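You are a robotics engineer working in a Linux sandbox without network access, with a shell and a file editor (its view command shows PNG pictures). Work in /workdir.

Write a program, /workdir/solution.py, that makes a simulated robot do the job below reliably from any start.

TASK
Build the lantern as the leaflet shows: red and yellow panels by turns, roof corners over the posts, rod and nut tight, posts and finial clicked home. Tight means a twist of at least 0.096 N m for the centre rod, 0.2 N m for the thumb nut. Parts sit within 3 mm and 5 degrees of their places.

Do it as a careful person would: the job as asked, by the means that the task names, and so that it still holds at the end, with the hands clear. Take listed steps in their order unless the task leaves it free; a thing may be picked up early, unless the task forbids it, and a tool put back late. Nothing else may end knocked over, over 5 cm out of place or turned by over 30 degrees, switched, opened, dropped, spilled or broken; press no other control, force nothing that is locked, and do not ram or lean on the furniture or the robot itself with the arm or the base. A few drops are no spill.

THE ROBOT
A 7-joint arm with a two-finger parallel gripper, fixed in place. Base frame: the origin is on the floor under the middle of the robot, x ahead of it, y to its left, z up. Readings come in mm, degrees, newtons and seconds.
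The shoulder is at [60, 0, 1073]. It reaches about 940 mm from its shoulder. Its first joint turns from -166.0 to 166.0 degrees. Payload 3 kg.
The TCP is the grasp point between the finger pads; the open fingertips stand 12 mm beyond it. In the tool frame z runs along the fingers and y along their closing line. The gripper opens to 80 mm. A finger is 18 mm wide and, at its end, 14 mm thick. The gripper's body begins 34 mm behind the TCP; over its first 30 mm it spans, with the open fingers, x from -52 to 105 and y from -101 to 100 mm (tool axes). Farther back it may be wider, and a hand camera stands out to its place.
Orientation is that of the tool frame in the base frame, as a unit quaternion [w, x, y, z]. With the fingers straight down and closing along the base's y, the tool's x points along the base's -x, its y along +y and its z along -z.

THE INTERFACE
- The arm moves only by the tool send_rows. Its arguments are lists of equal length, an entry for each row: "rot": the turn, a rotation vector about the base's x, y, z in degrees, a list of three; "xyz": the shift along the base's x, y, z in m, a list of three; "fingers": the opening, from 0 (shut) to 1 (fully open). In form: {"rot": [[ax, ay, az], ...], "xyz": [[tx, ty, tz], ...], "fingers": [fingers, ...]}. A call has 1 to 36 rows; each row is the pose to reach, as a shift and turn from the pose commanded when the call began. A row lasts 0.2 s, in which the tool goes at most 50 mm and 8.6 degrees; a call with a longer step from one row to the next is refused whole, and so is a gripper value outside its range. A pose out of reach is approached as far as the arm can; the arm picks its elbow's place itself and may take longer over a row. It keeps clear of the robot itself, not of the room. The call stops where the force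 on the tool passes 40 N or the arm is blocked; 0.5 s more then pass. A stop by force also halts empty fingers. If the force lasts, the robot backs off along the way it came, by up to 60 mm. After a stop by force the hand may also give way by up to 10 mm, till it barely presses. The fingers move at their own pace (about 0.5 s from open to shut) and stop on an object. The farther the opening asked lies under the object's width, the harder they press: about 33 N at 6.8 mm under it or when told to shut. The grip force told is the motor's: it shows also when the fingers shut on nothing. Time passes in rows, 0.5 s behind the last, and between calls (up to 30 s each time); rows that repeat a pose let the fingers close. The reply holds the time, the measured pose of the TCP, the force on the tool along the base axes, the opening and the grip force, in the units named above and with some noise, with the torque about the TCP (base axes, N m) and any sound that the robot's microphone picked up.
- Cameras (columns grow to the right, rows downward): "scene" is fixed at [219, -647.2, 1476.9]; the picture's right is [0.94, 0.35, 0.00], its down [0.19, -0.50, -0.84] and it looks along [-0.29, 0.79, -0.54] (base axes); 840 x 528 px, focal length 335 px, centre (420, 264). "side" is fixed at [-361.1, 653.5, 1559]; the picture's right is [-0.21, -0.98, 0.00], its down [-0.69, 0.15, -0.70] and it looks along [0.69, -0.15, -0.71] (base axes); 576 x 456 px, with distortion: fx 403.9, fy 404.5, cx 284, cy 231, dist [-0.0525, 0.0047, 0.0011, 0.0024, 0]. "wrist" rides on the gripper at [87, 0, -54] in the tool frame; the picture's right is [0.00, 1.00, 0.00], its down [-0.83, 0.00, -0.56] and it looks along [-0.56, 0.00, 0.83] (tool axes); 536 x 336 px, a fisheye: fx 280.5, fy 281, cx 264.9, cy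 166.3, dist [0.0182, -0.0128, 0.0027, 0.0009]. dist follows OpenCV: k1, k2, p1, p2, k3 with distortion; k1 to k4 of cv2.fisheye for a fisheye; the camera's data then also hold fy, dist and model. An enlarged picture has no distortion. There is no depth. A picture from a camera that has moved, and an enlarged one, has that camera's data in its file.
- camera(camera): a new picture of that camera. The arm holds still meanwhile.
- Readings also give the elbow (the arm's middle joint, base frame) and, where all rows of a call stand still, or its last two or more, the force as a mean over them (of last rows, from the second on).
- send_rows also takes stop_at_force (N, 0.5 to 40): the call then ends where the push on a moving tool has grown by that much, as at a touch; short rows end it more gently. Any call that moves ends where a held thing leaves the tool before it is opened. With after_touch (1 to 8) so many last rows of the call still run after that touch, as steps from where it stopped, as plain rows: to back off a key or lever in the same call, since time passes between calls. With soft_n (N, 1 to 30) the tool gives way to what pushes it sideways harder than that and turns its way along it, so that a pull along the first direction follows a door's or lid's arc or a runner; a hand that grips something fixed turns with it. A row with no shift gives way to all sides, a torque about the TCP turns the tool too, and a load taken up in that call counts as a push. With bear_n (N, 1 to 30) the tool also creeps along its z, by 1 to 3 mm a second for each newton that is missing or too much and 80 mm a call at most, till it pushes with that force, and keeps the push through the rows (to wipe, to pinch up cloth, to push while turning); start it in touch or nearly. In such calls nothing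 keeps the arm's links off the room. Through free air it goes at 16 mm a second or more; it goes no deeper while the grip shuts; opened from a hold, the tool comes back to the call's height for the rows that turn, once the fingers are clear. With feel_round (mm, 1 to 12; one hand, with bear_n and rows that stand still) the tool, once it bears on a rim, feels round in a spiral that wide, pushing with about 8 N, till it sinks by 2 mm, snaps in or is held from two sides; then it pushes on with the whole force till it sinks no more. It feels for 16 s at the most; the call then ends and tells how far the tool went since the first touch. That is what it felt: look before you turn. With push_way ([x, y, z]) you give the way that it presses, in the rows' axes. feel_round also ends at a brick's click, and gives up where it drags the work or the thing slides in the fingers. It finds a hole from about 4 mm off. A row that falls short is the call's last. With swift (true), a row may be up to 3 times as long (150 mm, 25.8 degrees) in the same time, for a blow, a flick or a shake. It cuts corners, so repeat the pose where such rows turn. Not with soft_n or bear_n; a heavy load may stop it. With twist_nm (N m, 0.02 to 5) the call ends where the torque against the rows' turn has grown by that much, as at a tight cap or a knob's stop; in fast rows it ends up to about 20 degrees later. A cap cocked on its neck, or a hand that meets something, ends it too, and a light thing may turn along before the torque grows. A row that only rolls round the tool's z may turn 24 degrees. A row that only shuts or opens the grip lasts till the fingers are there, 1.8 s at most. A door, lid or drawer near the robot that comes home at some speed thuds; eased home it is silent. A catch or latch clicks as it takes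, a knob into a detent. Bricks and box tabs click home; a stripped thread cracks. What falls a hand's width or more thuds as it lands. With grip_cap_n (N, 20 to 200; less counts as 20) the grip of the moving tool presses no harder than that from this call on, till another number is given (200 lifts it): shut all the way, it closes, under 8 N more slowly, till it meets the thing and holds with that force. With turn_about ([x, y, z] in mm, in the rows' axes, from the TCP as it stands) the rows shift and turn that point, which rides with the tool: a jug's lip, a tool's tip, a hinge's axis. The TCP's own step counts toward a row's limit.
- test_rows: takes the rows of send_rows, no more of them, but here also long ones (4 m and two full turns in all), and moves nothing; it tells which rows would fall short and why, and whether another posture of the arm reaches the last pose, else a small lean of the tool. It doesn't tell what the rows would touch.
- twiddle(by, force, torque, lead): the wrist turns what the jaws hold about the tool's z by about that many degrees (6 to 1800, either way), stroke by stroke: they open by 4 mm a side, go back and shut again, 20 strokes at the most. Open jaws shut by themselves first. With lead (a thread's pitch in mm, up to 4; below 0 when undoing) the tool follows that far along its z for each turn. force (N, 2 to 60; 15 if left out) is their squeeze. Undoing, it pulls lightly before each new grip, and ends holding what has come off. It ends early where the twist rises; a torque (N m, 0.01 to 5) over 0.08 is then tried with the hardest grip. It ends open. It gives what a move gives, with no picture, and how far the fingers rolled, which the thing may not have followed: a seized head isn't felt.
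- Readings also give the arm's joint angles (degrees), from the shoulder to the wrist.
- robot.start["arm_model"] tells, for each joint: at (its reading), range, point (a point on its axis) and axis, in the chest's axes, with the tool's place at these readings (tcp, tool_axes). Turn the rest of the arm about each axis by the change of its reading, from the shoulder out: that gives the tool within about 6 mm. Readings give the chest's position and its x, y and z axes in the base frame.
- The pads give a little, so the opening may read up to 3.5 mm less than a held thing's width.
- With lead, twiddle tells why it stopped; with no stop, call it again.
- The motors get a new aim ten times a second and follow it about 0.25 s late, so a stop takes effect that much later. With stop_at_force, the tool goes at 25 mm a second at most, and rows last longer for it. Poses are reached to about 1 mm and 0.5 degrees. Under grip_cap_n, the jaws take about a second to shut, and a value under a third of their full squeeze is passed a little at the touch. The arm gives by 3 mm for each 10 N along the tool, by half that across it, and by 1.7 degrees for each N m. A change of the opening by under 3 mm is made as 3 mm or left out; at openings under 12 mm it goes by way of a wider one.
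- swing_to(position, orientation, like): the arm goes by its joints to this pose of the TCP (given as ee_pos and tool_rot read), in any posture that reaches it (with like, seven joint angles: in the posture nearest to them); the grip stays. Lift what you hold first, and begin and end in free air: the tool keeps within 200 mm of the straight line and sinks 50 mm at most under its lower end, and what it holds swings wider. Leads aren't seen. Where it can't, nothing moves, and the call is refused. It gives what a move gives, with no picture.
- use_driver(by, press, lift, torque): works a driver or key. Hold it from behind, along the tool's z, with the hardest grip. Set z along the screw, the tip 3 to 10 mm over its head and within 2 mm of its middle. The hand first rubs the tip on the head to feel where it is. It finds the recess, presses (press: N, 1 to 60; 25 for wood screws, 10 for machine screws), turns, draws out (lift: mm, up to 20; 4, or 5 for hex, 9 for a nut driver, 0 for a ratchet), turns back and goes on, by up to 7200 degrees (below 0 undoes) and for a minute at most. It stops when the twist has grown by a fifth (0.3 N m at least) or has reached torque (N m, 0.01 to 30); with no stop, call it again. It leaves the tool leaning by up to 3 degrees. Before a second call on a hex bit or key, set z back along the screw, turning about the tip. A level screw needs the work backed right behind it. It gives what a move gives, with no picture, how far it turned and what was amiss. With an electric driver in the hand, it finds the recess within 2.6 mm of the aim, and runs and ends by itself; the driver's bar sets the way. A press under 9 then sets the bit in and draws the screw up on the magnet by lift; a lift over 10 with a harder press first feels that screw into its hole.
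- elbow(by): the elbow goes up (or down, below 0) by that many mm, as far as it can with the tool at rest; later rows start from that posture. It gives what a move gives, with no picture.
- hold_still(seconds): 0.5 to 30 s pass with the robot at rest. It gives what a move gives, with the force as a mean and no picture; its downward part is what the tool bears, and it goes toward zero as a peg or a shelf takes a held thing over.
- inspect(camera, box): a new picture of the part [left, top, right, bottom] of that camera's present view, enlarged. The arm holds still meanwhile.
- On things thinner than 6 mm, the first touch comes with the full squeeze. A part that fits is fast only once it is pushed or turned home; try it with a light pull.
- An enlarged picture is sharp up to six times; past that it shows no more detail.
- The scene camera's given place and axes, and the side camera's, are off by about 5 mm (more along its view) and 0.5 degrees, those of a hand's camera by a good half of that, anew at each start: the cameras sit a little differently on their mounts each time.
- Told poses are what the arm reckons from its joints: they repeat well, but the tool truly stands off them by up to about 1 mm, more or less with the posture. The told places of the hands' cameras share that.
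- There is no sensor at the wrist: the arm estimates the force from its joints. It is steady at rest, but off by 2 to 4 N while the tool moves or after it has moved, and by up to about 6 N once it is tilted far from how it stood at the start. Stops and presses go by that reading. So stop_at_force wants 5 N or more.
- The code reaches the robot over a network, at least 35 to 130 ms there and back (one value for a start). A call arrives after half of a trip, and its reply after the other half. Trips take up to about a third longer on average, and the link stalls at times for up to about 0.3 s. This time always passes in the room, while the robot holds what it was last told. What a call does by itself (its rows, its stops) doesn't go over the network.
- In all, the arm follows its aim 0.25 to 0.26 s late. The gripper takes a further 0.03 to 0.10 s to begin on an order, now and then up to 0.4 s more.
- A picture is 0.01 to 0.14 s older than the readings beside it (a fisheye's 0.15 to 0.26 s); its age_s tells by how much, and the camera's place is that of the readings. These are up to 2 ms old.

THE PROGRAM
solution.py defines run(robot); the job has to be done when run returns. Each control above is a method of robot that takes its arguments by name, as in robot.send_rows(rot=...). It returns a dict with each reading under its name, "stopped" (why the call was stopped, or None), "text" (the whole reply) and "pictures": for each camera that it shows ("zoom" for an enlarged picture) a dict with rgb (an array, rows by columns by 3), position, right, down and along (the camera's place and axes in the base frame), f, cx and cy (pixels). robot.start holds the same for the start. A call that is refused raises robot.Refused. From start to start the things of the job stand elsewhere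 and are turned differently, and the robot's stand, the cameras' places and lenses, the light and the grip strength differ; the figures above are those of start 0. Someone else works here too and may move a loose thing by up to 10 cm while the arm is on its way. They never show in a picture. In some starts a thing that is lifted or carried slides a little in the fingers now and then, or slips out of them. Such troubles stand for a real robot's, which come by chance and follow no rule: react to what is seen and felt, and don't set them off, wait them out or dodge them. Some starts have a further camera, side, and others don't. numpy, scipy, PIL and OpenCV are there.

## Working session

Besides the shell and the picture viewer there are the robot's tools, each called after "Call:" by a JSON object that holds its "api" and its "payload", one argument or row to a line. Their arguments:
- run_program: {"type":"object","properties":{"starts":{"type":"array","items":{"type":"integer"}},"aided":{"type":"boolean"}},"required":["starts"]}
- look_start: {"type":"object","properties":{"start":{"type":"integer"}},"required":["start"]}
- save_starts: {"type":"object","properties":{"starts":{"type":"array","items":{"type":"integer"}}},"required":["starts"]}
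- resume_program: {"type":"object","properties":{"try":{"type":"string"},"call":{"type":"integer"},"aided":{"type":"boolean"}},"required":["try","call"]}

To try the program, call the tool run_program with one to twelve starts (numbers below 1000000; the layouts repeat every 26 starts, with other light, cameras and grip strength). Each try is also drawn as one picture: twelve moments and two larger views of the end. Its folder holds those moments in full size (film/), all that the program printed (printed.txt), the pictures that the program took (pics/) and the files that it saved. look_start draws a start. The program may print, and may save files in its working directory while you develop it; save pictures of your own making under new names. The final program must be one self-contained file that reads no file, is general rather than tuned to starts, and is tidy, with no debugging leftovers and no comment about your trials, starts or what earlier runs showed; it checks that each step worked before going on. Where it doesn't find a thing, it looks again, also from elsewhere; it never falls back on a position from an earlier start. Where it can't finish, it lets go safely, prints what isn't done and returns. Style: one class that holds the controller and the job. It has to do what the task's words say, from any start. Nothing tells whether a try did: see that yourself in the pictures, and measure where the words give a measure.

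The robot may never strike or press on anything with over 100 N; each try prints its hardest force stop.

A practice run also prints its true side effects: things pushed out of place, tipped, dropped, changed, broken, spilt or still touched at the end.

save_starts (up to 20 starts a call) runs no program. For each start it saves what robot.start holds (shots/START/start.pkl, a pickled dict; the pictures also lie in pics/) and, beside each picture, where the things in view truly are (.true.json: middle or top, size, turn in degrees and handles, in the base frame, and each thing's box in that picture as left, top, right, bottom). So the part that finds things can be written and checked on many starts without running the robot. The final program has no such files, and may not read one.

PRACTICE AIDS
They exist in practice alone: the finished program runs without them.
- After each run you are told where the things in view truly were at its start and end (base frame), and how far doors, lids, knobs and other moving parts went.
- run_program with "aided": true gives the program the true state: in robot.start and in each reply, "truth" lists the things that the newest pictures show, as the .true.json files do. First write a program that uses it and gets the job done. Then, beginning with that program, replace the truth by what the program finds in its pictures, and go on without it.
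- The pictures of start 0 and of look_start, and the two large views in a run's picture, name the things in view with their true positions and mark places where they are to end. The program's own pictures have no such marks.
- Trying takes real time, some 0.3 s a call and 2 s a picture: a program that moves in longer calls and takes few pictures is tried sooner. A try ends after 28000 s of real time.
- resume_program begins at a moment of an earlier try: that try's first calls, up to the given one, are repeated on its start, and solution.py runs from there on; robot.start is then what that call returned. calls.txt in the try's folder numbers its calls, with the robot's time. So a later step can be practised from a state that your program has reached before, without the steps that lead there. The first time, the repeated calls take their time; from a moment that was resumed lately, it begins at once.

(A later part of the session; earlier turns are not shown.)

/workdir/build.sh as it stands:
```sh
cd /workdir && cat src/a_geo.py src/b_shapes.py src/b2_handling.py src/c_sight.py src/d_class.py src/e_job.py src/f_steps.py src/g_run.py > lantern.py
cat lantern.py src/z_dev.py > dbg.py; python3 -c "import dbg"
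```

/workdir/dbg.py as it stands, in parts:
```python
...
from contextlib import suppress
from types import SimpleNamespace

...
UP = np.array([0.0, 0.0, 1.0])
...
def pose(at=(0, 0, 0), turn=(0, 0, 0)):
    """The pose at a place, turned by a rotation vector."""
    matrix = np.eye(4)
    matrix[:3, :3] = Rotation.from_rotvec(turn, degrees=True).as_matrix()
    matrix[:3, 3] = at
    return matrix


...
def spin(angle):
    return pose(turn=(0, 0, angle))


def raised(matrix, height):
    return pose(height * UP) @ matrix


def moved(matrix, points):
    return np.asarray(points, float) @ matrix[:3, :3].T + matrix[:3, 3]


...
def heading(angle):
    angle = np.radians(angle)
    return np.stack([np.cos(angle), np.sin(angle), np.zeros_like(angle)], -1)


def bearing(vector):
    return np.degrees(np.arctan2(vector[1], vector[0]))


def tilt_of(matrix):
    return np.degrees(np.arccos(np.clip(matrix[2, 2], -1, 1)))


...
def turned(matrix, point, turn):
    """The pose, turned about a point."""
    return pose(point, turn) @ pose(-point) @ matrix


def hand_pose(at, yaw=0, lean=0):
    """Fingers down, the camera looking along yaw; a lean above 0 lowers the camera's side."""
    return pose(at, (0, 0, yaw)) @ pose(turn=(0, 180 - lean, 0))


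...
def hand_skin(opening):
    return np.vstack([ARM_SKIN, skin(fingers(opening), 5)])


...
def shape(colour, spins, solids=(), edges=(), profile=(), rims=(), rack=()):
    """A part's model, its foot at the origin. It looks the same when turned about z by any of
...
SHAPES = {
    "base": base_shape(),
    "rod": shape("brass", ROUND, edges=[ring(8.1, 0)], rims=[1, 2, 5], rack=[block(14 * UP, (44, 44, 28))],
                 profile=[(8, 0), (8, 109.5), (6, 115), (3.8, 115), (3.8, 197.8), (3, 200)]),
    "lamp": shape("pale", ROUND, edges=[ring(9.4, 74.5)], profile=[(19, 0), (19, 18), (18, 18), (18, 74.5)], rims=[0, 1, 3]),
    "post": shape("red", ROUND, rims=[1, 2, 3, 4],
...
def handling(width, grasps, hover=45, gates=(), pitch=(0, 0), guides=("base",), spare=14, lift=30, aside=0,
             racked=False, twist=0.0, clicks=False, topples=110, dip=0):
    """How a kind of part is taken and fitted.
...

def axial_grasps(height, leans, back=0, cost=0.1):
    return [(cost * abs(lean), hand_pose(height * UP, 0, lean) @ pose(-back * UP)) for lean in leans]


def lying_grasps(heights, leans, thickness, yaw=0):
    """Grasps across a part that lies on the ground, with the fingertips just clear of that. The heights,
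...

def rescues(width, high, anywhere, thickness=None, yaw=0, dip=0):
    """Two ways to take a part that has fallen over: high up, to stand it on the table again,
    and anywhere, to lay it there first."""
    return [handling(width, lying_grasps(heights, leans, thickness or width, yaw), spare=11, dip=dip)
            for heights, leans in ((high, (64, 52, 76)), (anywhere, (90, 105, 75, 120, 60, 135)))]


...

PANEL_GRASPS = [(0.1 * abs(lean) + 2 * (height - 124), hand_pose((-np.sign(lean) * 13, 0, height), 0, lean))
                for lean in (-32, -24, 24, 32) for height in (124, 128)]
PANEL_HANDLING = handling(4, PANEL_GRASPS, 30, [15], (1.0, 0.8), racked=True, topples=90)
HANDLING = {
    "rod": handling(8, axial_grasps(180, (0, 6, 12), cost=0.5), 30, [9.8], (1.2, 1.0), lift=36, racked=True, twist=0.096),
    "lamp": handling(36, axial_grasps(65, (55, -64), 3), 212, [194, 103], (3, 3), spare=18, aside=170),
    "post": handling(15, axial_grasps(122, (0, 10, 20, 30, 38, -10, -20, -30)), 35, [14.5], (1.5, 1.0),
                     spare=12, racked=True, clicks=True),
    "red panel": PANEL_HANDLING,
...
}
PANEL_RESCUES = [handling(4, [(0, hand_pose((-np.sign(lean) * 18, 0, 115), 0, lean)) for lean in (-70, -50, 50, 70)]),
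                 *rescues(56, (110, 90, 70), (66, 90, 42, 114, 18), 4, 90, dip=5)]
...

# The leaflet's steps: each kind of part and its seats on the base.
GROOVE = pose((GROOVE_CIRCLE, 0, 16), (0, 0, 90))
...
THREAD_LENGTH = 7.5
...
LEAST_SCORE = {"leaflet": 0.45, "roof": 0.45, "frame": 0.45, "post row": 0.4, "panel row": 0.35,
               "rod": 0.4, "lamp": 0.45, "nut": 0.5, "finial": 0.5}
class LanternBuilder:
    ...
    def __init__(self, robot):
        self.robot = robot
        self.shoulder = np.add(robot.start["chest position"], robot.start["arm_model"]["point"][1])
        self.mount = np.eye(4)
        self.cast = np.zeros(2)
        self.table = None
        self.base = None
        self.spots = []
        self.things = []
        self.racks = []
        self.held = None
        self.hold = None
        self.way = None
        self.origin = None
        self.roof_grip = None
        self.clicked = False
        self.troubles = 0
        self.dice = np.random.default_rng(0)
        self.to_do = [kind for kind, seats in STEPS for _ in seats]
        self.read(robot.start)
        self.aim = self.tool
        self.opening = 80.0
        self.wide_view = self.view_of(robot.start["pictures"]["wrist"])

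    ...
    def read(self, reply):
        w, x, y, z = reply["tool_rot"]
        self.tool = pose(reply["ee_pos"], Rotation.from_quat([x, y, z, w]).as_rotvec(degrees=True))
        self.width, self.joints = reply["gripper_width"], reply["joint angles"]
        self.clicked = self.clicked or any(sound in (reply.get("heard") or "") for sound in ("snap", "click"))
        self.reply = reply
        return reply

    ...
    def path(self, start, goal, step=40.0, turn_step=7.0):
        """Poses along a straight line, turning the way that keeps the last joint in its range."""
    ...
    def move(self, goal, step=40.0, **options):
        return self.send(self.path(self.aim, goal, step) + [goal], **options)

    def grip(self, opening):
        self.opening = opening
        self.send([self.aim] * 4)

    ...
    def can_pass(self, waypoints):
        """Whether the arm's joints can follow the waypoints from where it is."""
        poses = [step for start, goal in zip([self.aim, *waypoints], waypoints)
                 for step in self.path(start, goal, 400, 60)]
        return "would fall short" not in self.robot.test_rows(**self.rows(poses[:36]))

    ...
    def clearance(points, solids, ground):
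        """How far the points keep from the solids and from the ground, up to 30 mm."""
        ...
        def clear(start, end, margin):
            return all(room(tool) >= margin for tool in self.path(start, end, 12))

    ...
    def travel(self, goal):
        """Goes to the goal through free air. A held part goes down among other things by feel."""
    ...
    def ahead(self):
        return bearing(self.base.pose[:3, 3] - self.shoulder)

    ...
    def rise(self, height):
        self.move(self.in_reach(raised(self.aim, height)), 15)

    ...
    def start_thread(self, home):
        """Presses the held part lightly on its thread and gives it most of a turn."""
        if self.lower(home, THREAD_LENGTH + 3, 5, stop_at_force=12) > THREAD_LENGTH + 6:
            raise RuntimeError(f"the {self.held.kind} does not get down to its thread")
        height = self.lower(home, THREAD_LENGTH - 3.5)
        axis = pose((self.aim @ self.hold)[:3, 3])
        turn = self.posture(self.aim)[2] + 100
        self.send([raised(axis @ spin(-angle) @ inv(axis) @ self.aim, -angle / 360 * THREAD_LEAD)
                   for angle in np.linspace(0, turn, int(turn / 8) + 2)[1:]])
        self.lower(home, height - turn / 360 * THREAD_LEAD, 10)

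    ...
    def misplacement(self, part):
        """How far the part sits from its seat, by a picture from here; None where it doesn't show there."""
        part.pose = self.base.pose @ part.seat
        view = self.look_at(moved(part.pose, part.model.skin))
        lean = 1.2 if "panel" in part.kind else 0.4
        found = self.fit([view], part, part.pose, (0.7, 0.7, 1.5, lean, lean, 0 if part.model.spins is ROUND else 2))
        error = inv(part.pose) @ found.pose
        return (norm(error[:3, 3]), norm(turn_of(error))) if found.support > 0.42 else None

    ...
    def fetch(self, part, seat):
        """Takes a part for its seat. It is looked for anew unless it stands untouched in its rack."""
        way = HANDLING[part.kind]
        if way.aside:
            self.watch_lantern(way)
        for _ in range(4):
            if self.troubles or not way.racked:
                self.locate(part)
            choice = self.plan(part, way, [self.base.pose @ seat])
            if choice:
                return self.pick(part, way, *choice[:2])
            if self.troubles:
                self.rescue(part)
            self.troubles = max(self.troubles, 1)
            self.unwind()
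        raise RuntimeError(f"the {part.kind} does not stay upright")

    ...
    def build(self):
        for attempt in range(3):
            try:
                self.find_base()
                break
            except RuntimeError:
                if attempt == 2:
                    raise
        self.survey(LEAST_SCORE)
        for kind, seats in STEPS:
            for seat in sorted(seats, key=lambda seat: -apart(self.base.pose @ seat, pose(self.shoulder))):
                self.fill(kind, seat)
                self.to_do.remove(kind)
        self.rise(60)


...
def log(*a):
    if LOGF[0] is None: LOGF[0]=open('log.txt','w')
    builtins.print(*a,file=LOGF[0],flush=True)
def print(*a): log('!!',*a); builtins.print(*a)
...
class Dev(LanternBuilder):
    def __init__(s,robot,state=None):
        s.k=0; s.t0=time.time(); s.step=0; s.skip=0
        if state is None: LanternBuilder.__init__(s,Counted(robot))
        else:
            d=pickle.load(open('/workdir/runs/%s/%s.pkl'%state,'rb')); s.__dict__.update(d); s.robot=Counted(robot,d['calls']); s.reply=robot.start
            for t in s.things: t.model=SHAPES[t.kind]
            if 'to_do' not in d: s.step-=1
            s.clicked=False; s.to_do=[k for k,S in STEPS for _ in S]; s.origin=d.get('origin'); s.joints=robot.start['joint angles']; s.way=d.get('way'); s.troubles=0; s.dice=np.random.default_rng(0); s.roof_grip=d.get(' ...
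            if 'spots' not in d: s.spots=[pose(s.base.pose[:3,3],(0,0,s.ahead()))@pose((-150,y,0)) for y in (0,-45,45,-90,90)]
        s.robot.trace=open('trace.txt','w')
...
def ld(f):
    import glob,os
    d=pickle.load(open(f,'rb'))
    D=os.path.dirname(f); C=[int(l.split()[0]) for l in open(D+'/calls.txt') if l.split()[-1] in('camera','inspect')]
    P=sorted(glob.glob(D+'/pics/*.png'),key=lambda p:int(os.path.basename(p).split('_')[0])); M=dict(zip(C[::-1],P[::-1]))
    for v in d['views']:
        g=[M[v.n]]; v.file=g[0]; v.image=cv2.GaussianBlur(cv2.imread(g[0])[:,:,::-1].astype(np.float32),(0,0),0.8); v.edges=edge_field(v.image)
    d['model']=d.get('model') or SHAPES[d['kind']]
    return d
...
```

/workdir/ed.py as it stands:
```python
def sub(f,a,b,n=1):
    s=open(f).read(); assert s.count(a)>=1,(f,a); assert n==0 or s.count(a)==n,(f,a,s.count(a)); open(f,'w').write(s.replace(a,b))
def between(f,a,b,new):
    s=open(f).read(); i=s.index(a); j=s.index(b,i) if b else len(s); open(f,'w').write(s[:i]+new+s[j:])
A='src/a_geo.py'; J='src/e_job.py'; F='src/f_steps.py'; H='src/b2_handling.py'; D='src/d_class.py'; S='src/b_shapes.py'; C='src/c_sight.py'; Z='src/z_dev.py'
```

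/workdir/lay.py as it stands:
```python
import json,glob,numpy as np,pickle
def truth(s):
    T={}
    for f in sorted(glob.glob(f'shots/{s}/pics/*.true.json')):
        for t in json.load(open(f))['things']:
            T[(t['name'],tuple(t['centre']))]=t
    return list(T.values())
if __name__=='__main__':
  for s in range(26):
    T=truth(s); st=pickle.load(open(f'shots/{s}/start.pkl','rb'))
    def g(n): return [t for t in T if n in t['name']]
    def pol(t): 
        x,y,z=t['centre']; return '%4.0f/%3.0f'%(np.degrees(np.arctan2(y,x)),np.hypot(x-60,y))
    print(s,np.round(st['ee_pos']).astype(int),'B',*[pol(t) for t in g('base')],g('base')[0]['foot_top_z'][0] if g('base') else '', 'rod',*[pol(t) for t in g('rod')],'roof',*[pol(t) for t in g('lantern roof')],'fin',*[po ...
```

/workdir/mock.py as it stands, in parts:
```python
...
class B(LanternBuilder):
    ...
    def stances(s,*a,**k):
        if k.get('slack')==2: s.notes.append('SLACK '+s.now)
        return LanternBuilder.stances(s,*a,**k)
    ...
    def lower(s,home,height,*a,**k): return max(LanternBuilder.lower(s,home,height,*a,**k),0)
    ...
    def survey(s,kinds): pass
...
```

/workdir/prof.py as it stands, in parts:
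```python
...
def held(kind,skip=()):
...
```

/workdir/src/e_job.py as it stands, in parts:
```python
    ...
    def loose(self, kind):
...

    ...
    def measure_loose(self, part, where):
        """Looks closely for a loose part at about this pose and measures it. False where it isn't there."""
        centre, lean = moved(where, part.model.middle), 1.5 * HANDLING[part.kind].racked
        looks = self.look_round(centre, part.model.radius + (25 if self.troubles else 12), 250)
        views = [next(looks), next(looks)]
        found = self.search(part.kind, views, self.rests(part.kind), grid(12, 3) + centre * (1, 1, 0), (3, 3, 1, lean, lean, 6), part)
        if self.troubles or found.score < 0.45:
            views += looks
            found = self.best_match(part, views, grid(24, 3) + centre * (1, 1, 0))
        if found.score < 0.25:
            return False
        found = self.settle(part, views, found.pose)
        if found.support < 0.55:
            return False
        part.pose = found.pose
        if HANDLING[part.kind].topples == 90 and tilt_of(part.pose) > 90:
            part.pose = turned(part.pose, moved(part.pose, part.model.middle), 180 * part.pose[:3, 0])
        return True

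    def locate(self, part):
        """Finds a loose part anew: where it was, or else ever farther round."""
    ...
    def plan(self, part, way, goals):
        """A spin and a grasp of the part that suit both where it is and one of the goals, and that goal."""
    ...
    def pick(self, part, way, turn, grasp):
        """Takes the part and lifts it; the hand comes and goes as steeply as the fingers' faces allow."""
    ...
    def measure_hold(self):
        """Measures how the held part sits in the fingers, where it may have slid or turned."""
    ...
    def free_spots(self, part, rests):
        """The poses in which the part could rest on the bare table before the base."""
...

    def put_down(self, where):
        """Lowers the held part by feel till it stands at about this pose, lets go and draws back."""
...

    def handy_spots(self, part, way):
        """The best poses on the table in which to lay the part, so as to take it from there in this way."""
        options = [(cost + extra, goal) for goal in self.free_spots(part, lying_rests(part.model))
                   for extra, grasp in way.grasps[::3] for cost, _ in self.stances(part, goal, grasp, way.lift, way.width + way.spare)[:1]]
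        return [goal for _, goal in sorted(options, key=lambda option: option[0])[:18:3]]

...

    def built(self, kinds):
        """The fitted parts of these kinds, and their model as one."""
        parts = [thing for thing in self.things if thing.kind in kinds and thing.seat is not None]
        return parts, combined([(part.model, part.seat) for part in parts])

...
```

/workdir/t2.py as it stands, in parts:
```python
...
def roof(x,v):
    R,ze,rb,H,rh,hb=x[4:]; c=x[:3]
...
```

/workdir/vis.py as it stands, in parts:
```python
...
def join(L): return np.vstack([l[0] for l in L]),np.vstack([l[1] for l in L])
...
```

```bash
cd /workdir && cat show.py | head -30; python3 - <<'E'
import cv2,glob,os,numpy as np
D='runs/042_start61'
C=[int(l.split()[0]) for l in open(D+'/calls.txt') if l.split()[-1] in('camera','inspect')]
P=sorted(glob.glob(D+'/pics/*.png'),key=lambda p:int(os.path.basename(p).split('_')[0])); M=dict(zip(C[::-1],P[::-1]))
ims=[]
for n in (574,576,579,608,625,633,638,749):
    k=min(M,key=lambda c:abs(c-n)); im=cv2.imread(M[k]); h,w=im.shape[:2]; s=int(min(h,w)*0.3)
    im=cv2.resize(im[h//2-s:h//2+s,w//2-s:w//2+s],(380,380),interpolation=cv2.INTER_CUBIC); im=(255*(im/255.)**0.75).astype(np.uint8); cv2.putText(im,str(k),(4,20),0,0.6,(0,255,255),2); ims.append(im)
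cv2.imwrite('v/a.png',np.vstack([np.hstack(ims[:4]),np.hstack(ims[4:])]))
E
```

```text
import sys
from dbg import *
def crop(d,T,k=0,size=330,overlay=True,pad=8):
    v=d['views'][k]; m=d['model']
    P=project(v,moved(T,m.skin)); c=(P.min(0)+P.max(0))/2; s=max(np.ptp(P,axis=0).max()/2*1.25,20)
    sc=size/(2*s); M=np.array([[sc,0,size/2-sc*c[0]],[0,sc,size/2-sc*c[1]]])
    raw=cv2.imread(v.file); im=cv2.warpAffine(np.clip((raw/255.)**0.7*255,0,255).astype(np.uint8),M,(size,size),flags=cv2.INTER_CUBIC)
    if overlay:
        Q=moved(T,outline(m,moved(inv(T),v.camera[:3,3]))[:,:3]); Q=Q[~hidden(v.camera[:3,3],Q,[*placed(T,m.solids),*v.hand,*d['others']])]
        for p in project(v,Q)@M[:,:2].T+M[:,2]: cv2.circle(im,tuple(int(a) for a in p*16),16,(0,255,0),-1,cv2.LINE_AA,4)
    return im
def sheet(ims,cols,out='v/a.png'):
    ims=list(ims); ims+=[ims[0]*0]*(-len(ims)%cols)
    cv2.imwrite(out,np.vstack([np.hstack(ims[i:i+cols]) for i in range(0,len(ims),cols)]))
if __name__=='__main__':
    ims=[]
    for a in sys.argv[1:]:
        r,k=a.rsplit(':',1); d=ld('runs/%s/fit%03d.pkl'%(r,int(k))); ims.append(crop(d,d['result']))
    sheet(ims,4)
```

View /workdir/v/a.png

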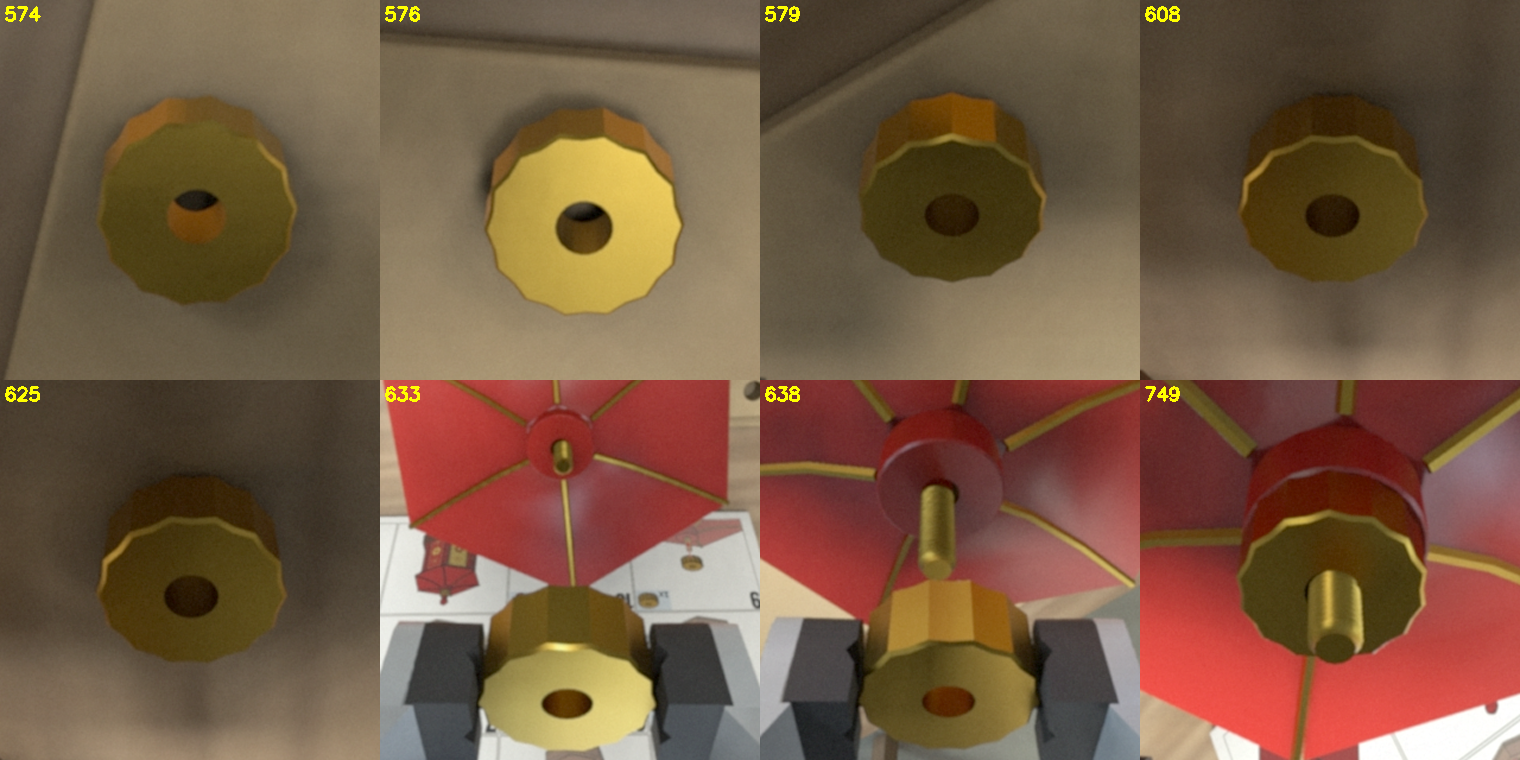

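```bash
cd /workdir && W=200 ./lg 042_start53 11 | head -24; awk '$1>=380 && $1<=385' runs/042_start53/trace.txt | cut -c1-150; python3 - <<'E'
import cv2,glob,os,numpy as np
D='runs/042_start53'
C=[int(l.split()[0]) for l in open(D+'/calls.txt') if l.split()[-1] in('camera','inspect')]
P=sorted(glob.glob(D+'/pics/*.png'),key=lambda p:int(os.path.basename(p).split('_')[0])); M=dict(zip(C[::-1],P[::-1]))
ims=[]
for k in sorted(M)[-3:]:
    im=cv2.imread(M[k]); im=cv2.resize(im,(500,500*im.shape[0]//im.shape[1]),interpolation=cv2.INTER_AREA); im=(255*(im/255.)**0.75).astype(np.uint8); cv2.putText(im,str(k),(4,20),0,0.6,(0,255,255),2); ims.append(np.pad(im,((0,500-im.shape[0]),(0,0),(0,0))))
cv2.imwrite('v/a.png',np.hstack(ims))
E
```

```text
--- step 11 red panel at [0 -67.5 16.0 | 0 0 0]
 joints [40, 18, 6, 125, 25, 16, -44]
 plan red panel pick [ 11. -22. 26.] 598 tests 1 0.1s
 fit81 #379 red panel q=0.83 seen 0.59 d [1.6 -0.5 0.1 | 0.1 -0.2 0.4] 
 #383 send_rows {'stop_at_force': 20}: stopped in row 3: the held thing left the tool; the commanded pose is now the measured one
!! Trying again, as the red panel slipped out of the fingers.
 joints [23, 35, -6, 94, 27, 33, -47]
 search82 #389 red panel 07 [790.7 264.7 747.8 | 1.0 1.0 62.0] 0.2s
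 search83 #391 red panel 04 [790.9 272.7 747.9 | -0.2 0.1 -0.8] 1.0s
 search84 #391 red panel 0.21 [825.1 286.0 740.0 | 41.4 -3.3 -126.2] 16.5s
 search85 #397 red panel 0.13 [813.9 283.0 739.4 | 0 0.3 32.2] 3.0s
 search86 #397 red panel 0.63 [880.6 348.0 769.0 | 86.5 33.1 -113.2] 18.3s
 search87 #401 red panel 06 [832.9 297.2 747.6 | 0.8 -1.3 51.8] 0.2s
 search88 #403 red panel 0.11 [847.9 311.7 740.7 | -0.6 1.2 57.0] 0.8s
 search89 #403 red panel 0.46 [874.1 341.7 771.4 | 86.5 33.0 -112.6] 18.8s
 fit90 #403 red panel q=0.89 seen 0.75 d [-2.3 -2.1 0.8 | -0.4 0.3 -0.3] settle 7 of 0.63 0.62 0.34 0.46 0.48 0.38 0.63 0.89 0.74 0.51 0.46 0.49 0.57 0.73 0.88 0.41 0.30 0.54 0.42 0.23 0.47 0.57 0.69 
 plan red panel NONE tests 0 0s
 plan red panel NONE tests 0 0s
 plan red panel NONE tests 0 0s
 plan red panel NONE tests 0 0s
!! Trying again, as the arm finds no way to take the red panel.
 joints [31, 29, -12, 103, 23, 26, -29]
 search91 #409 red panel 0.16 [833.5 301.7 747.6 | -2.0 0.4 42.6] 0.2s
 search92 #411 red panel 0.16 [821.3 290.2 740.3 | -2.2 0.9 42.6] 1.3s
380 send_rows t868.4 [772.9, 242.8, 900.3] w18.0 g0 F[-0.9, -0.2, 0.2] J[21, 39, -4, 94, 28, 28, -49] 
381 send_rows t870.3 [772.9, 243.2, 870.2] w18.0 g0 F[0.0, 0.5, 0.8] J[22, 42, -4, 93, 30, 26, -51] {'stop_at_force': 12}
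382 send_rows t871.9 [772.9, 243.2, 870.3] w4.0 g28 F[0.0, 0.6, 0.8] J[22, 42, -4, 93, 30, 26, -51] 
383 send_rows t873.8 [773.4, 242.5, 900.0] w0.0 g21 F[0.6, 0.7, -2.2] J[22, 39, -5, 94, 29, 28, -50] {'stop_at_force': 20}
384 send_rows t875.3 [773.4, 242.5, 900.0] w14.0 g0 F[0.7, 0.8, -2.2] J[22, 39, -5, 94, 29, 28, -50] 
385 send_rows t876.9 [773.1, 242.8, 950.2] w14.0 g0 F[-0.8, 0.5, -0.9] J[23, 35, -6, 94, 27, 33, -47] 
```

View /workdir/v/a.png

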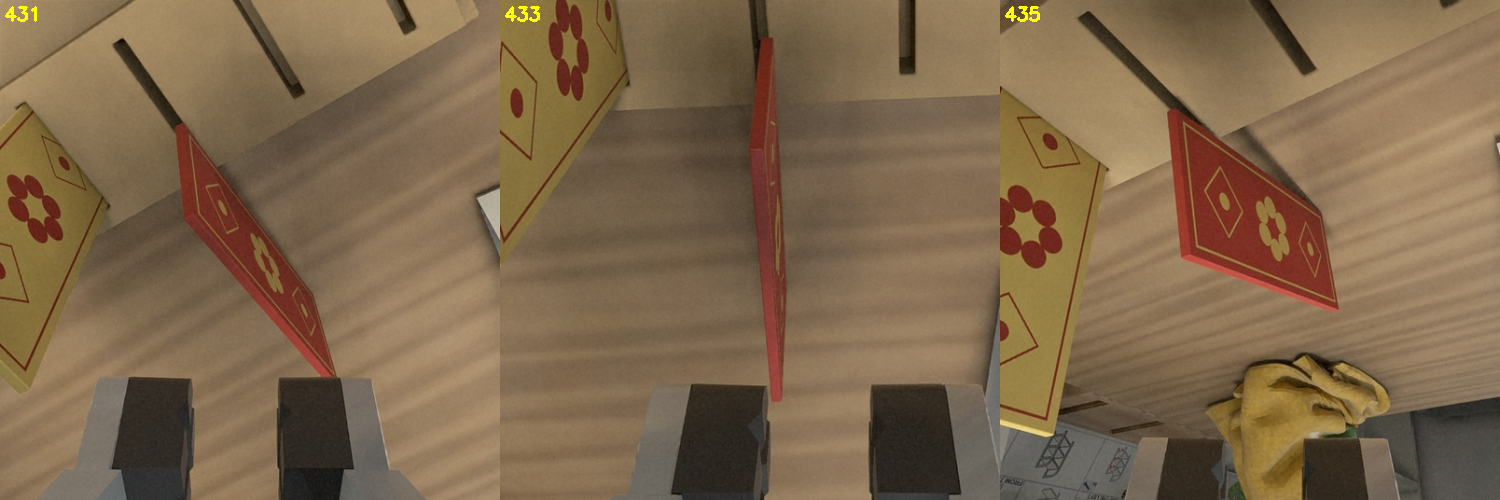

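```bash
cd /workdir && for f in $(grep -l "left the tool" runs/03[789]*/log.txt runs/042*/log.txt); do d=$(dirname $f); grep -n "left the tool" $f | while IFS= read l; do n=$(echo "$l" | sed 's/.*#\([0-9]*\) .*/\1/'); ln=${l%%:*}; echo "$(basename $d) $(sed -n "$((ln+1))p" $f | cut -c20-50) $(echo $l | grep -o 'heard: [a-z]*\|row [0-9]*' | tr '\n' ' ')"; awk -v n=$n '$1>=n-2 && $1<=n {print "    ",$1,$3,$4,$5,$6,$7}' $d/trace.txt; done; done; W=150 ./lg 042_start61 1 | grep -i "search\|plan\|put down" | head; W=150 ./lg 042_start62 14 | grep -i "search\|plan\|put down" | head -20
```

```text
037_start20  the roof is not in the fingers row 4 
     460 t875.7 [647.3, 196.9, 793.7] w48.2
     461 t877.2 [647.2, 196.8, 793.8] w30.2
     462 t878.6 [646.7, 196.9, 823.1] w20.5
039_start34  the frame slipped out of the f row 4 
     496 t1054.2 [654.2, 224.7, 767.1] w10.5
     497 t1056.2 [653.6, 225.1, 796.4] w10.5
     498 t1057.6 [632.5, 257.2, 935.1] w0.0
039_start36  the rod slipped out of the fin row 16 
     37 t103.5 [379.7, 468.1, 1020.3] w0.0
039_start43  the rod slipped out of the fin row 21 
     36 t102.3 [414.4, 491.8, 992.9] w0.0
042_start53  the rod slipped out of the fin row 4 
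     28 t87.2 [240.8, 685.3, 928.9] w22.6
     29 t88.7 [240.7, 685.4, 928.9] w7.3
     30 t90.6 [240.1, 684.8, 965.6] w0.0
042_start53  the red panel slipped out of t row 3 
     381 t870.3 [772.9, 243.2, 870.2] w18.0
     382 t871.9 [772.9, 243.2, 870.3] w4.0
     383 t873.8 [773.4, 242.5, 900.0] w0.0
042_start61  the rod slipped out of the fin heard: thud row 15 
     38 t113.5 [557.9, 450.2, 1027.1] w0.0
042_start61  the nut slipped out of the fin heard: thud row 12 
     582 t1211.1 [716.7, 28.6, 761.4] w28.6
     583 t1213.1 [716.8, 28.4, 791.4] w28.6
     584 t1216.0 [602.3, 343.8, 1032.5] w0.0
042_start61  the nut slipped out of the fin row 3 
     610 t1282.9 [603.9, 304.1, 753.2] w43.0
     611 t1284.5 [603.8, 304.1, 753.3] w29.2
     612 t1286.3 [604.5, 304.2, 783.9] w0.0
042_start62  the yellow panel slipped out o row 3 
     450 t1106.5 [707.3, 177.8, 871.9] w18.1
     451 t1108.0 [707.2, 177.8, 871.9] w4.0
     452 t1109.7 [707.5, 178.9, 902.1] w0.0
 plan rod pick [-0. 0. 15.] 622 tests 1 0.3s
 search20 #44 rod 0.49 [543.3 437.0 747.9 | -0.4 -0.2 0] 0.2s
 search21 #46 rod 0.51 [543.1 437.2 747.8 | -0.3 -0.1 0] 1.3s
 search22 #46 rod 0.57 [542.7 437.4 774.0 | -0.4 0.4 0] 8.3s
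 plan rod pick [-0. -0. 18.] 571 tests 1 0.7s
 plan yellow panel pick [ 13. -20. 32.] 522 tests 1 0s
 search92 #458 yellow panel 0.40 [723.3 184.1 747.3 | 0.6 -0.1 47.7] 0.2s
 search93 #460 yellow panel 0.42 [723.0 184.4 747.3 | 0.8 0 47.8] 0.7s
 search94 #460 yellow panel 0.44 [717.2 187.5 747.4 | 2.2 4.0 46.1] 17.3s
 plan yellow panel pick [ 16. -18. 32.] 533 tests 1 0.1s
```

```bash
cd /workdir && for d in runs/039* runs/042*; do python3 - $d <<'E'
import sys,re
d=sys.argv[1]; L=open(d+'/log.txt').read().split('\n'); k='';o=[]
for l in L:
    if l.startswith('--- step'): k=l.split()[3]
    if l.startswith(' lows') and k in('rod','nut'): o.append(k+':'+' '.join(w.split('>')[1] for w in l.split() if w.startswith('4.0>')))
print(d[9:],*o,end=' | ')
E
done; sed -n 1,239p src/c_sight.py | grep -n "^def \|\"\"\"" | cut -c1-170; cat mock2.py | head -60
```

```text
start33 rod:7.6 nut:6.6 | start34 rod:7.3 nut:6.5 | start35 rod:7.7 nut:6.2 | start36 | start38 rod:7.9 | start39 rod:7.5 | start40 rod:8.0 nut:7.3 | start41 rod:7.8 nut:7.1 | start42 rod:7.6 | start43 | start44 rod:7.6 nut:7.0 | start45 rod:7.8 nut:6.6 | start53 rod:7.6 | start54 rod:7.8 nut:6.9 | start55 rod:7.7 nut:6.7 | start56 rod:7.7 nut:6.5 | start57 rod:7.9 nut:7.2 | start58 rod:7.8 nut:7.3 | start59 rod:7.8 nut:6.6 | start60 rod:7.8 nut:6.1 | start61 rod:8.0 | start62 rod:8.1 nut:6.4 | start63 rod:7.8 nut:6.4 | start64 rod:8.0 nut:6.7 | 6:def project(view, points):
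7:    """The pixels at which a view shows the points."""
18:def within(view, pixels, border=3):
22:def sample(image, pixels):
23:    """The image's values at a table of pixels."""
28:def tint(image):
29:    """Redness and yellowness, free of brightness."""
34:def likeness(views, colour, masked=()):
35:    """Each view with how well its pixels match a colour, from 0 to 1; -1 on the fingers and the masked solids."""
55:def colour_share(maps, points):
56:    """For each row of points, their mean likeness, lessened where they were hardly seen."""
66:def contrasts(level):
67:    """Colour levels weighted so that a change of hue counts for more than a shadow."""
72:def doubled(x, y):
73:    """A direction at twice its angle, so that opposite directions are the same."""
77:def edge_field(image):
78:    """For each pixel, the doubled direction across the edge there, as long as the edge is clear."""
84:def nearest_edges(view, pixels, normals, reach):
85:    """For each expected edge, the offset of the edge that the view shows and the trust in it."""
99:def importance(sights):
100:    """For each point of the outline, its share in pinning down all the ways in which the model may move."""
106:def rough_matches(sights, count):
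107:    """A few moves, in units of their spread, that put much of the outline on edges. Random moves are
108:    tried; the best that differ are then each improved by ever finer ones."""
135:def fit_outline(views, model, start, spread, about=None, others=(), mount_spread=(0,) * 6):
136:    """Moves a model until its outline lies on the edges that the views show.
141:    (support), and the camera's correction."""
154:        """For each view: the pixels of the visible outline, its normals, and how each way moves it."""
169:        """The move refined by robust least squares, and the share of the outline that then lies on edges."""
192:def colour_cloud(maps, places):
193:    """The points in space, over the places, at which the views agree in showing the colour; the surest mostly first."""
201:def attitudes(model, steepest):
202:    """Poses of the model, its middle at the origin, turned every way up to a tilt."""
209:def self_cover(maps, model, where):
210:    """How much of the model's surround the views show against the model itself, as a ratio to the rest."""
216:def colour_places(maps, model, rests, places, count):
217:    """The poses, each a rest shifted to one of the places, that best match the model's colour."""
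from mock import *
class R(B):
    def best_match(s,part,*a): return SimpleNamespace(pose=part.pose,score=1)
    def locate(s,part): pass
    def route(s,goal):
        load=hand_skin(max(s.opening,s.robot.w))
        if s.held: load=np.vstack([load,moved(s.hold,s.held.model.skin)])
        s.dbg=[(s.posture(T).round(),[round(s.clearance(moved(raised(T,h),load),s.solids(),748)) for h in (0,12,24,48,80,120,160)]) for T in (s.aim,goal)]
        return B.route(s,goal)
    def pick(s,part,way,*a):
        s.ways+='H' if way is HANDLING[part.kind] else 'FSL'[RESCUES[part.kind].index(way)-len(RESCUES[part.kind])]; B.pick(s,part,way,*a)
    def fill(s,kind,seat):
        s.now=kind; part=min(s.loose(kind),key=lambda t:apart(t.pose,pose(s.shoulder))); P=part.pose; rng=s.rng
        if kind in RESCUES and (kind in('rod','lamp','finial') or rng.random()<0.5):
            for rep in range(2 if kind in('rod','lamp','finial') else 1):
                while 1:
                    u=rng.random(); c=(1-u)*P[:3,3]+u*s.base.pose[:3,3]+rng.normal(0,60,3); loc=moved(inv(s.spots[0]),c); c[2]=740+8*(abs(loc[1])>130)
                    part.pose=pose(c,(0,0,rng.uniform(0,360)))@lying_rests(part.model)[0]
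                    if -40<loc[0]<290 and s.clearance(moved(part.pose,part.model.skin),s.solids(part),-np.inf)>0.5: break
                s.troubles=1; s.ways=''; s.aim=s.tool=s.robot.T=s.high_pose(s.ahead()); t=time.time(); where=(loc[:2].round(),round((bearing(part.pose[:3,2])-s.ahead())%360))
                try: s.fetch(part,seat); s.out.append('%s:%s'%(kind[:3],s.ways))
                except RuntimeError as e:
                    if 'clear' in str(e): print(kind,s.ways,[f.name for f in traceback.extract_tb(e.__traceback__)][1:],s.dbg)
                    else:
                        w=RESCUES[kind][-1]; best=max((s.clearance(moved(T,hand_skin(w.width+w.spare)),s.solids(part),-np.inf),s.stretch(T)) for _,g in w.grasps for a in part.model.spins for T in [part.pose@spin(a)@g] if abs(T[2,1])<0.1 and T[2,2]<0)
                        print(kind,where,'room %.0f stretch %.0f'%best,'picks',sum(len(s.stances(part,part.pose,g,30,w.width+w.spare,slack=2)) for _,g in w.grasps),'handy',len(s.handy_spots(part,RESCUES[kind][-2])))
                    s.out.append('%s:%s!(%s %s %s)'%(kind[:3],s.ways,str(e)[:14],*where))
                s.held=None; s.opening=60
        part.seat=seat; part.pose=s.base.pose@seat
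for k in map(int,sys.argv[1:]):
    t=time.time(); r=Robot(k); b=R(r); b.k=k; r.b=b; b.seen={}; b.notes=[]; b.out=[]; b.rng=np.random.default_rng(k); b.rise=lambda h:None
    b.build(); print(k,sum('!' in o for o in b.out),len(b.out),'room',r.worst['-room'][:2],'%.0fs'%(time.time()-t),flush=True)
```

```bash
cd /workdir && cp -r src src_042 && python3 - <<'E'
from ed import *
between(H,'def rescues(width','PANEL_GRASPS =','''def tilted_rests(kind, tilt, roll=90):
    """The ways to put a kind of part down at the origin at a tilt, other than with its top along x."""
    model = SHAPES[kind]
    rest = pose(turn=(0, tilt, 0)) @ spin(roll) @ pose(-model.middle)
    return [pose(-moved(rest, model.skin)[:, 2].min() * UP, (0, 0, angle)) @ rest for angle in range(60, 301, 30)]


def regrasp(width, grasps, rests, then=None, dip=0):
    """A way to take a part, the poses in which to put it on the table, and the way to take it from there."""
    return SimpleNamespace(way=handling(width, grasps, spare=11, dip=dip), rests=rests, then=then)


def stand_up(kind, width, heights, thickness=None, yaw=0, dip=0):
    """Takes a fallen part high up and stands it on the table."""
    grasps = lying_grasps(heights, (64, 52, 76), thickness or width, yaw)
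    return regrasp(width, grasps, [spin(angle) for angle in ((0, 45, 135) if yaw else (0,))], HANDLING[kind], dip)


def lay_out(kind, width, heights, thickness=None, yaw=0, dip=0):
    """Takes a fallen part wherever there is room and lays it so that it can be stood up."""
    grasps = lying_grasps(heights, (90, 105, 75, 120, 60, 135), thickness or width, yaw)
    return regrasp(width, grasps, tilted_rests(kind, 90), STANDING[kind].way, dip)


def face_grasps(heights, leans):
    """Grasps of a panel by its faces, near a long edge."""
    return [(rank + place, hand_pose((-side * 18, 0, height), 0, side * lean))
            for rank, lean in enumerate(leans) for place, height in enumerate(heights) for side in (1, -1)]


''')
between(H,'PANEL_RESCUES =','# The leaflet','''PANELS = ("red panel", "yellow panel")
STANDING = {
    "rod": stand_up("rod", 15.5, (80, 100, 60)),
    "lamp": stand_up("lamp", 36, (55,)),
    "post": stand_up("post", 15, (110, 90, 65)),
    "finial": stand_up("finial", 22.5, (22,)),
    **{kind: stand_up(kind, 56, (110, 90, 70), 4, 90, dip=5) for kind in PANELS},
}
EDGE_TO_FOOT = regrasp(4, face_grasps((115, 100), (70, 50)), [spin(angle) for angle in (0, 45, 135)], PANEL_HANDLING)
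FACE_TO_RIM = regrasp(29, [(0, hand_pose(1.2 * UP, 0, -45) @ pose((9, 0, -12)))], tilted_rests("nut", 77))
RIM_TO_FACE = regrasp(29, axial_grasps(6.5, (55, 65, 45), 5), tilted_rests("nut", 30))
# What to do with a part that has fallen over, best first.
RESCUES = {
    "rod": [STANDING["rod"], lay_out("rod", 15.5, (80, 60, 100, 40, 20, 8))],
    "lamp": [STANDING["lamp"], lay_out("lamp", 36, (40, 55, 28, 66))],
    "post": [STANDING["post"], lay_out("post", 15, (70, 90, 50, 110, 30, 125, 12))],
    "nut": [RIM_TO_FACE],
    "finial": [STANDING["finial"], lay_out("finial", 22.5, (22,))],
    **{kind: [EDGE_TO_FOOT, STANDING[kind], lay_out(kind, 56, (66, 90, 42, 114, 18), 4, 90, dip=5),
              regrasp(4, face_grasps((66, 94, 38, 120, 12), (90, 65, 115, 40, 140)), tilted_rests(kind, 90, 0), EDGE_TO_FOOT.way)]
       for kind in PANELS},
}
# The shut fingers, to push with, just clear of the ground at the origin.
PUSHERS = [(0.03 * abs(lean), hand_pose((1.5 + 9 * abs(heading(lean)[1])) * UP, 0, lean) @ pose(-12 * UP)) for lean in (0, -18, -34)]

''')
between(J,'    def handy_spots(self','    def built(self','''    def handy_spots(self, part, regrasp):
        """The poses on the table that are best for what is to follow the regrasp."""
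        goals, way = self.free_spots(part, regrasp.rests), regrasp.then
        if way is None:
            return goals
        costs = [min((cost + extra for extra, grasp in way.grasps[::3]
                      for cost, _ in self.stances(part, goal, grasp, way.lift, way.width + way.spare)), default=np.inf)
                 for goal in goals]
        return [goals[k] for k in np.argsort(costs)[:6] if costs[k] < np.inf]

    def reposition(self, part, regrasp, goals):
        """Takes the part and puts it down in one of the poses. False where the arm finds no way."""
        choice = self.plan(part, regrasp.way, goals)
        if choice is None:
            return False
        turn, grasp, goal = choice
        self.pick(part, regrasp.way, turn, grasp)
        if part.kind in PANELS and tilt_of(goal) < 5:
            self.travel(raised(goal @ inv(self.hold), 45))
            self.measure_hold()
        self.put_down(goal)
        return True

    def rescue(self, part):
        """Brings a part that has fallen over a step nearer to standing upright in the clear."""
        ends = [part.pose, end_over_end(part)] if HANDLING[part.kind].topples == 90 else [part.pose]
        for regrasp in RESCUES.get(part.kind, []):
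            goals = self.handy_spots(part, regrasp)
            for part.pose in ends:
                if self.reposition(part, regrasp, goals):
                    return
        self.nudge(part)

    def pushes(self, part):
        """The ways to push a part along the ground toward free room, as (cost, the tool's pose, its shift)."""
        points, solids, middle = moved(part.pose, part.model.skin), self.solids(part), moved(part.pose, part.model.middle)
        tip = SimpleNamespace(model=SimpleNamespace(spins=range(0, 360, 30), skin=np.zeros((1, 3))))
        for angle in bearing(part.pose[:3, 2]) + np.arange(0, 360, 45):
            track = pose((*middle[:2], points[:, 2].min()), (0, 0, angle))
            rooms = [self.clearance(points + length * heading(angle), solids, -np.inf) for length in (25, 50, 80)]
            end = moved(inv(self.spots[0]) @ track, (80, 0, 0))
            if min(rooms) < -2 or end[0] < -20:
                continue
            merit = rooms[-1] / 3 - norm(end) / 25 + self.dice.uniform(0, 3)
            along, across, _ = moved(inv(track), points).T
            for side, (extra, grasp) in product((0, -7, 7), PUSHERS):
                start = track @ pose((along[np.abs(across - side) < 16].min() - 22, side, 0))
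                for cost, turn in self.stances(tip, start, grasp, 50, 0):
                    yield cost + extra + abs(side) / 7 - merit, start @ spin(turn) @ grasp, 92 * heading(angle)

    def nudge(self, part):
        """Pushes a part that can't be taken where it lies, with the fingers shut."""
        solids = self.solids(part)
        for _, start, shift in sorted(self.pushes(part), key=lambda push: push[0]):
            end = pose(shift) @ start
            if (all(self.clearance(moved(tool, hand_skin(0)), solids, -np.inf) > 1.5 for tool in self.path(start, end, 8))
                    and self.can_pass([raised(start, 50), start, end, raised(end, 50)])):
                self.grip(0)
                self.travel(raised(start, 50))
                if self.move(start, stop_at_force=8):
                    self.move(end, stop_at_force=14)
                    self.move(pose(-0.05 * shift) @ self.aim)
                    part.pose = pose((self.aim - start)[:3, 3]) @ part.pose
                return self.rise(50)
        raise RuntimeError(f"the arm finds no way to take the {part.kind}")

    def turn_over(self, part):
        """Stands the nut on its rim and lays it down on its other face."""
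        self.locate(part)
        if self.reposition(part, FACE_TO_RIM, self.handy_spots(part, FACE_TO_RIM)):
            former_top = part.pose[:3, 2]
            self.locate(part)
            if part.pose[:3, 2] @ former_top > 0:
                part.pose = end_over_end(part)
            self.reposition(part, RIM_TO_FACE, self.handy_spots(part, RIM_TO_FACE))

''')
sub(J,'''            part.pose = turned(part.pose, moved(part.pose, part.model.middle), 180 * part.pose[:3, 0])
''','''            part.pose = end_over_end(part)
''')
sub(H,'def axial_grasps(','''def end_over_end(part):
    """The part's pose with its ends exchanged."""
    return turned(part.pose, moved(part.pose, part.model.middle), 180 * part.pose[:3, 0])


def axial_grasps(''')
sub(A,'from types import','from itertools import product\nfrom types import')
sub(F,'''        height = self.lower(home, THREAD_LENGTH - 3.5)
''','''        height = self.lower(home, THREAD_LENGTH - 3.5)
        self.no_thread = height < THREAD_LENGTH - 2.7
        if self.no_thread:
            raise RuntimeError(f"the {self.held.kind} finds no thread")
''')
sub(F,'''        for _ in range(4):
            if self.troubles or not way.racked:''','''        if self.no_thread and part.kind == "nut":
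            self.no_thread = False
            self.turn_over(part)
        for _ in range(5):
            if self.troubles or not way.racked:''')
sub(D,'''        self.clicked = False
        self.troubles''','''        self.clicked = False
        self.no_thread = False
        self.troubles''')
sub(F,'''        self.survey(LEAST_SCORE)
''','''        self.survey(LEAST_SCORE)
        self.spots += [pose(roof.pose[:3, 3], (0, 0, self.ahead())) for roof in self.loose("roof")]
''')
sub(F,'lean = 1.2 if "panel" in part.kind else 0.4','lean = 1.2 if part.kind in PANELS else 0.4')
sub(Z,'s.clicked=False; s.to_do','s.clicked=False; s.no_thread=False; s.to_do')
E
bash build.sh; cat mock.py
```

```text
import sys,pickle,time,traceback
from lantern import *
import lantern as LN
from lay import truth
np.set_printoptions(precision=1,suppress=True,linewidth=200)
class Robot:
    class Refused(Exception): pass
    def __init__(s,k):
        s.start=pickle.load(open(f'shots/{k}/start.pkl','rb')); s.T=hand_pose(s.start['ee_pos']); w,x,y,z=s.start['tool_rot']; s.T[:3,:3]=Rotation.from_quat([x,y,z,w]).as_matrix(); s.w=80; s.rows=0; s.calls=0; s.b=None; s.worst={}; s.tw=0
    def out(s,**k):
        x,y,z,w=Rotation.from_matrix(s.T[:3,:3]).as_quat(); s.calls+=1
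        return dict(**{'joint angles':[0]*7},ee_pos=s.T[:3,3].copy(),tool_rot=[w,x,y,z],gripper_width=s.w,stopped=None,text='',**k)
    def send_rows(s,rot,xyz,fingers,**k):
        assert len(rot)<=36; T0=s.T.copy(); b=s.b
        for r,x in list(zip(rot,xyz))[:6 if k.get('stop_at_force')==33 else 99]:
            T=pose(turn=r)@T0; T[:3,3]=T0[:3,3]+1000*np.array(x)
            assert norm((T-s.T)[:3,3])<=50 and norm(turn_of(T@inv(s.T)))<=8.6,(norm((T-s.T)[:3,3]),norm(turn_of(T@inv(s.T))))
            s.T=T; s.rows+=1
            p=b.posture(T); rad=norm((T[:3,3]-b.shoulder)[:2])
            for key,val in (('stretch',b.stretch(T)),('-rad',-norm((moved(T,-207*UP)-b.shoulder)[:2])),('yaw',p[2]),('-yaw',-p[2])):
                if val>s.worst.get(key,(-1e9,))[0]: s.worst[key]=(round(val),b.now)
            if b.table and s.rows%2:
                c=b.clearance(moved(T,ARM_SKIN),b.solids(),b.table+8)
                if -c>s.worst.get('-room',(-1e9,))[0]: s.worst['-room']=(round(-c),b.now,[f.name for f in traceback.extract_stack()][3:-1],p.round())
        s.w=max(fingers[-1]*80,b.way.width-.5 if b.way else 0)
        return s.out(heard='snap' if k.get('stop_at_force')==33 else None)
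    def test_rows(s,**k): return 'x'
    def twiddle(s,by,**k):
        r=s.out(**{'fingers rolled':20}); r['stopped']='the twist'; return r
class B(LanternBuilder):
    now='start'
    def look(s): return SimpleNamespace(tool=s.tool,camera=s.tool@LENS)
    def look_at(s,points,margin=8):
        w=SimpleNamespace(**{**vars(s.wide_view),'camera':s.tool@LENS}); sh=within(w,project(w,points)).mean()
        if sh<s.seen.get(s.now,1): s.seen[s.now]=round(float(sh),2)
        return s.look()
    def fit(s,views,thing,start,spread,parts=(),**o): return SimpleNamespace(pose=start,support=0.9,seen=1,mount=np.eye(4))
    def search(s,kind,v,r,p,sp,part): return SimpleNamespace(pose=part.pose,score=1)
    def settle(s,part,views,start): return SimpleNamespace(pose=start,support=1)
    def roof_turn(s):
        LanternBuilder.roof_turn(s); s.n=getattr(s,'n',0)+1; return 4 if s.n in(1,3) else 0
    def stances(s,*a,**k):
        if k.get('slack')==2: s.notes.append('SLACK '+s.now)
        return LanternBuilder.stances(s,*a,**k)
    def fill(s,kind,seat):
        s.now=kind; LanternBuilder.fill(s,kind,seat)
    def lower(s,home,height,*a,**k): return max(LanternBuilder.lower(s,home,height,*a,**k),0)
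    def present(s,*a):
        r=LanternBuilder.present(s,*a)
        if s.now in('finial','lamp','rod'): s.notes.append('%s %s'%(s.now,s.posture(s.home(r)).round()))
        return r
    def find_base(s):
        T=truth(s.k); s.table=740.
        def add(kind,P): s.things.append(SimpleNamespace(kind=kind,model=SHAPES[kind],pose=P,seat=None)); return s.things[-1]
        g=lambda n:[t for t in T if n in t['name']]
        P=lambda t,z:pose(t['centre'][:2]+[z],(0,0,t['yaw']))
        s.base=add('base',P(g('base')[0],740)); s.base.seat=np.eye(4); s.spots=[pose(s.base.pose[:3,3],(0,0,s.ahead()))@pose((-150,y,0)) for y in (0,-45,45,-90,90)]
        for kind,n,z in (('rod','rod',748),('lamp','lamp',748),('frame','frame',755),('roof','lantern roof',748),('nut','nut',748)): add(kind,P(g(n)[0],z))
        s.racks+=placed(s.loose('rod')[0].pose,SHAPES['rod'].rack)
        for row,n in (('post row','post'),('panel row','panel')):
            L=sorted(g(n),key=lambda t:norm(np.array(t['centre'][:2])-s.loose('rod')[0].pose[:2,3])); C=np.array([t['centre'] for t in L],float); a=bearing(C[-1]-C[0])-90
            if n=='post': C=C[0]+np.arange(6)[:,None]*50*unit(C[-1]-C[0]); L=[dict(centre=list(c)) for c in C]
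            if len(L)<6: raise SystemExit('short row %d'%len(L))
            R=pose([*C.mean(0)[:2],748],(0,0,a)); s.racks+=placed(R,SHAPES[row].rack)
            for t in L: add('post' if n=='post' else t['name'],pose(t['centre'][:2]+[748],(0,0,a)))
        t=g('finial')[0]; add('finial',pose(t['centre'],(0,0,t['yaw']))@pose(turn=(0,t['tilt'],0))@pose(-16.5*UP))
        s.lift=s.things[-1]
    def survey(s,kinds): pass
for k in map(int,sys.argv[1:]) if __name__=='__main__' else []:
    t=time.time(); r=Robot(k); b=B(r); b.k=k; r.b=b; b.seen={}; b.notes=[]
    try: b.build()
    except SystemExit as e: print(k,e); continue
    except Exception: print(traceback.format_exc()[-500:])
    print(k,r.worst,{a:v for a,v in b.seen.items() if v<0.6},*[n for n in dict.fromkeys(b.notes) if 'SLACK' in n],'%.0fs'%(time.time()-t),flush=True)
```

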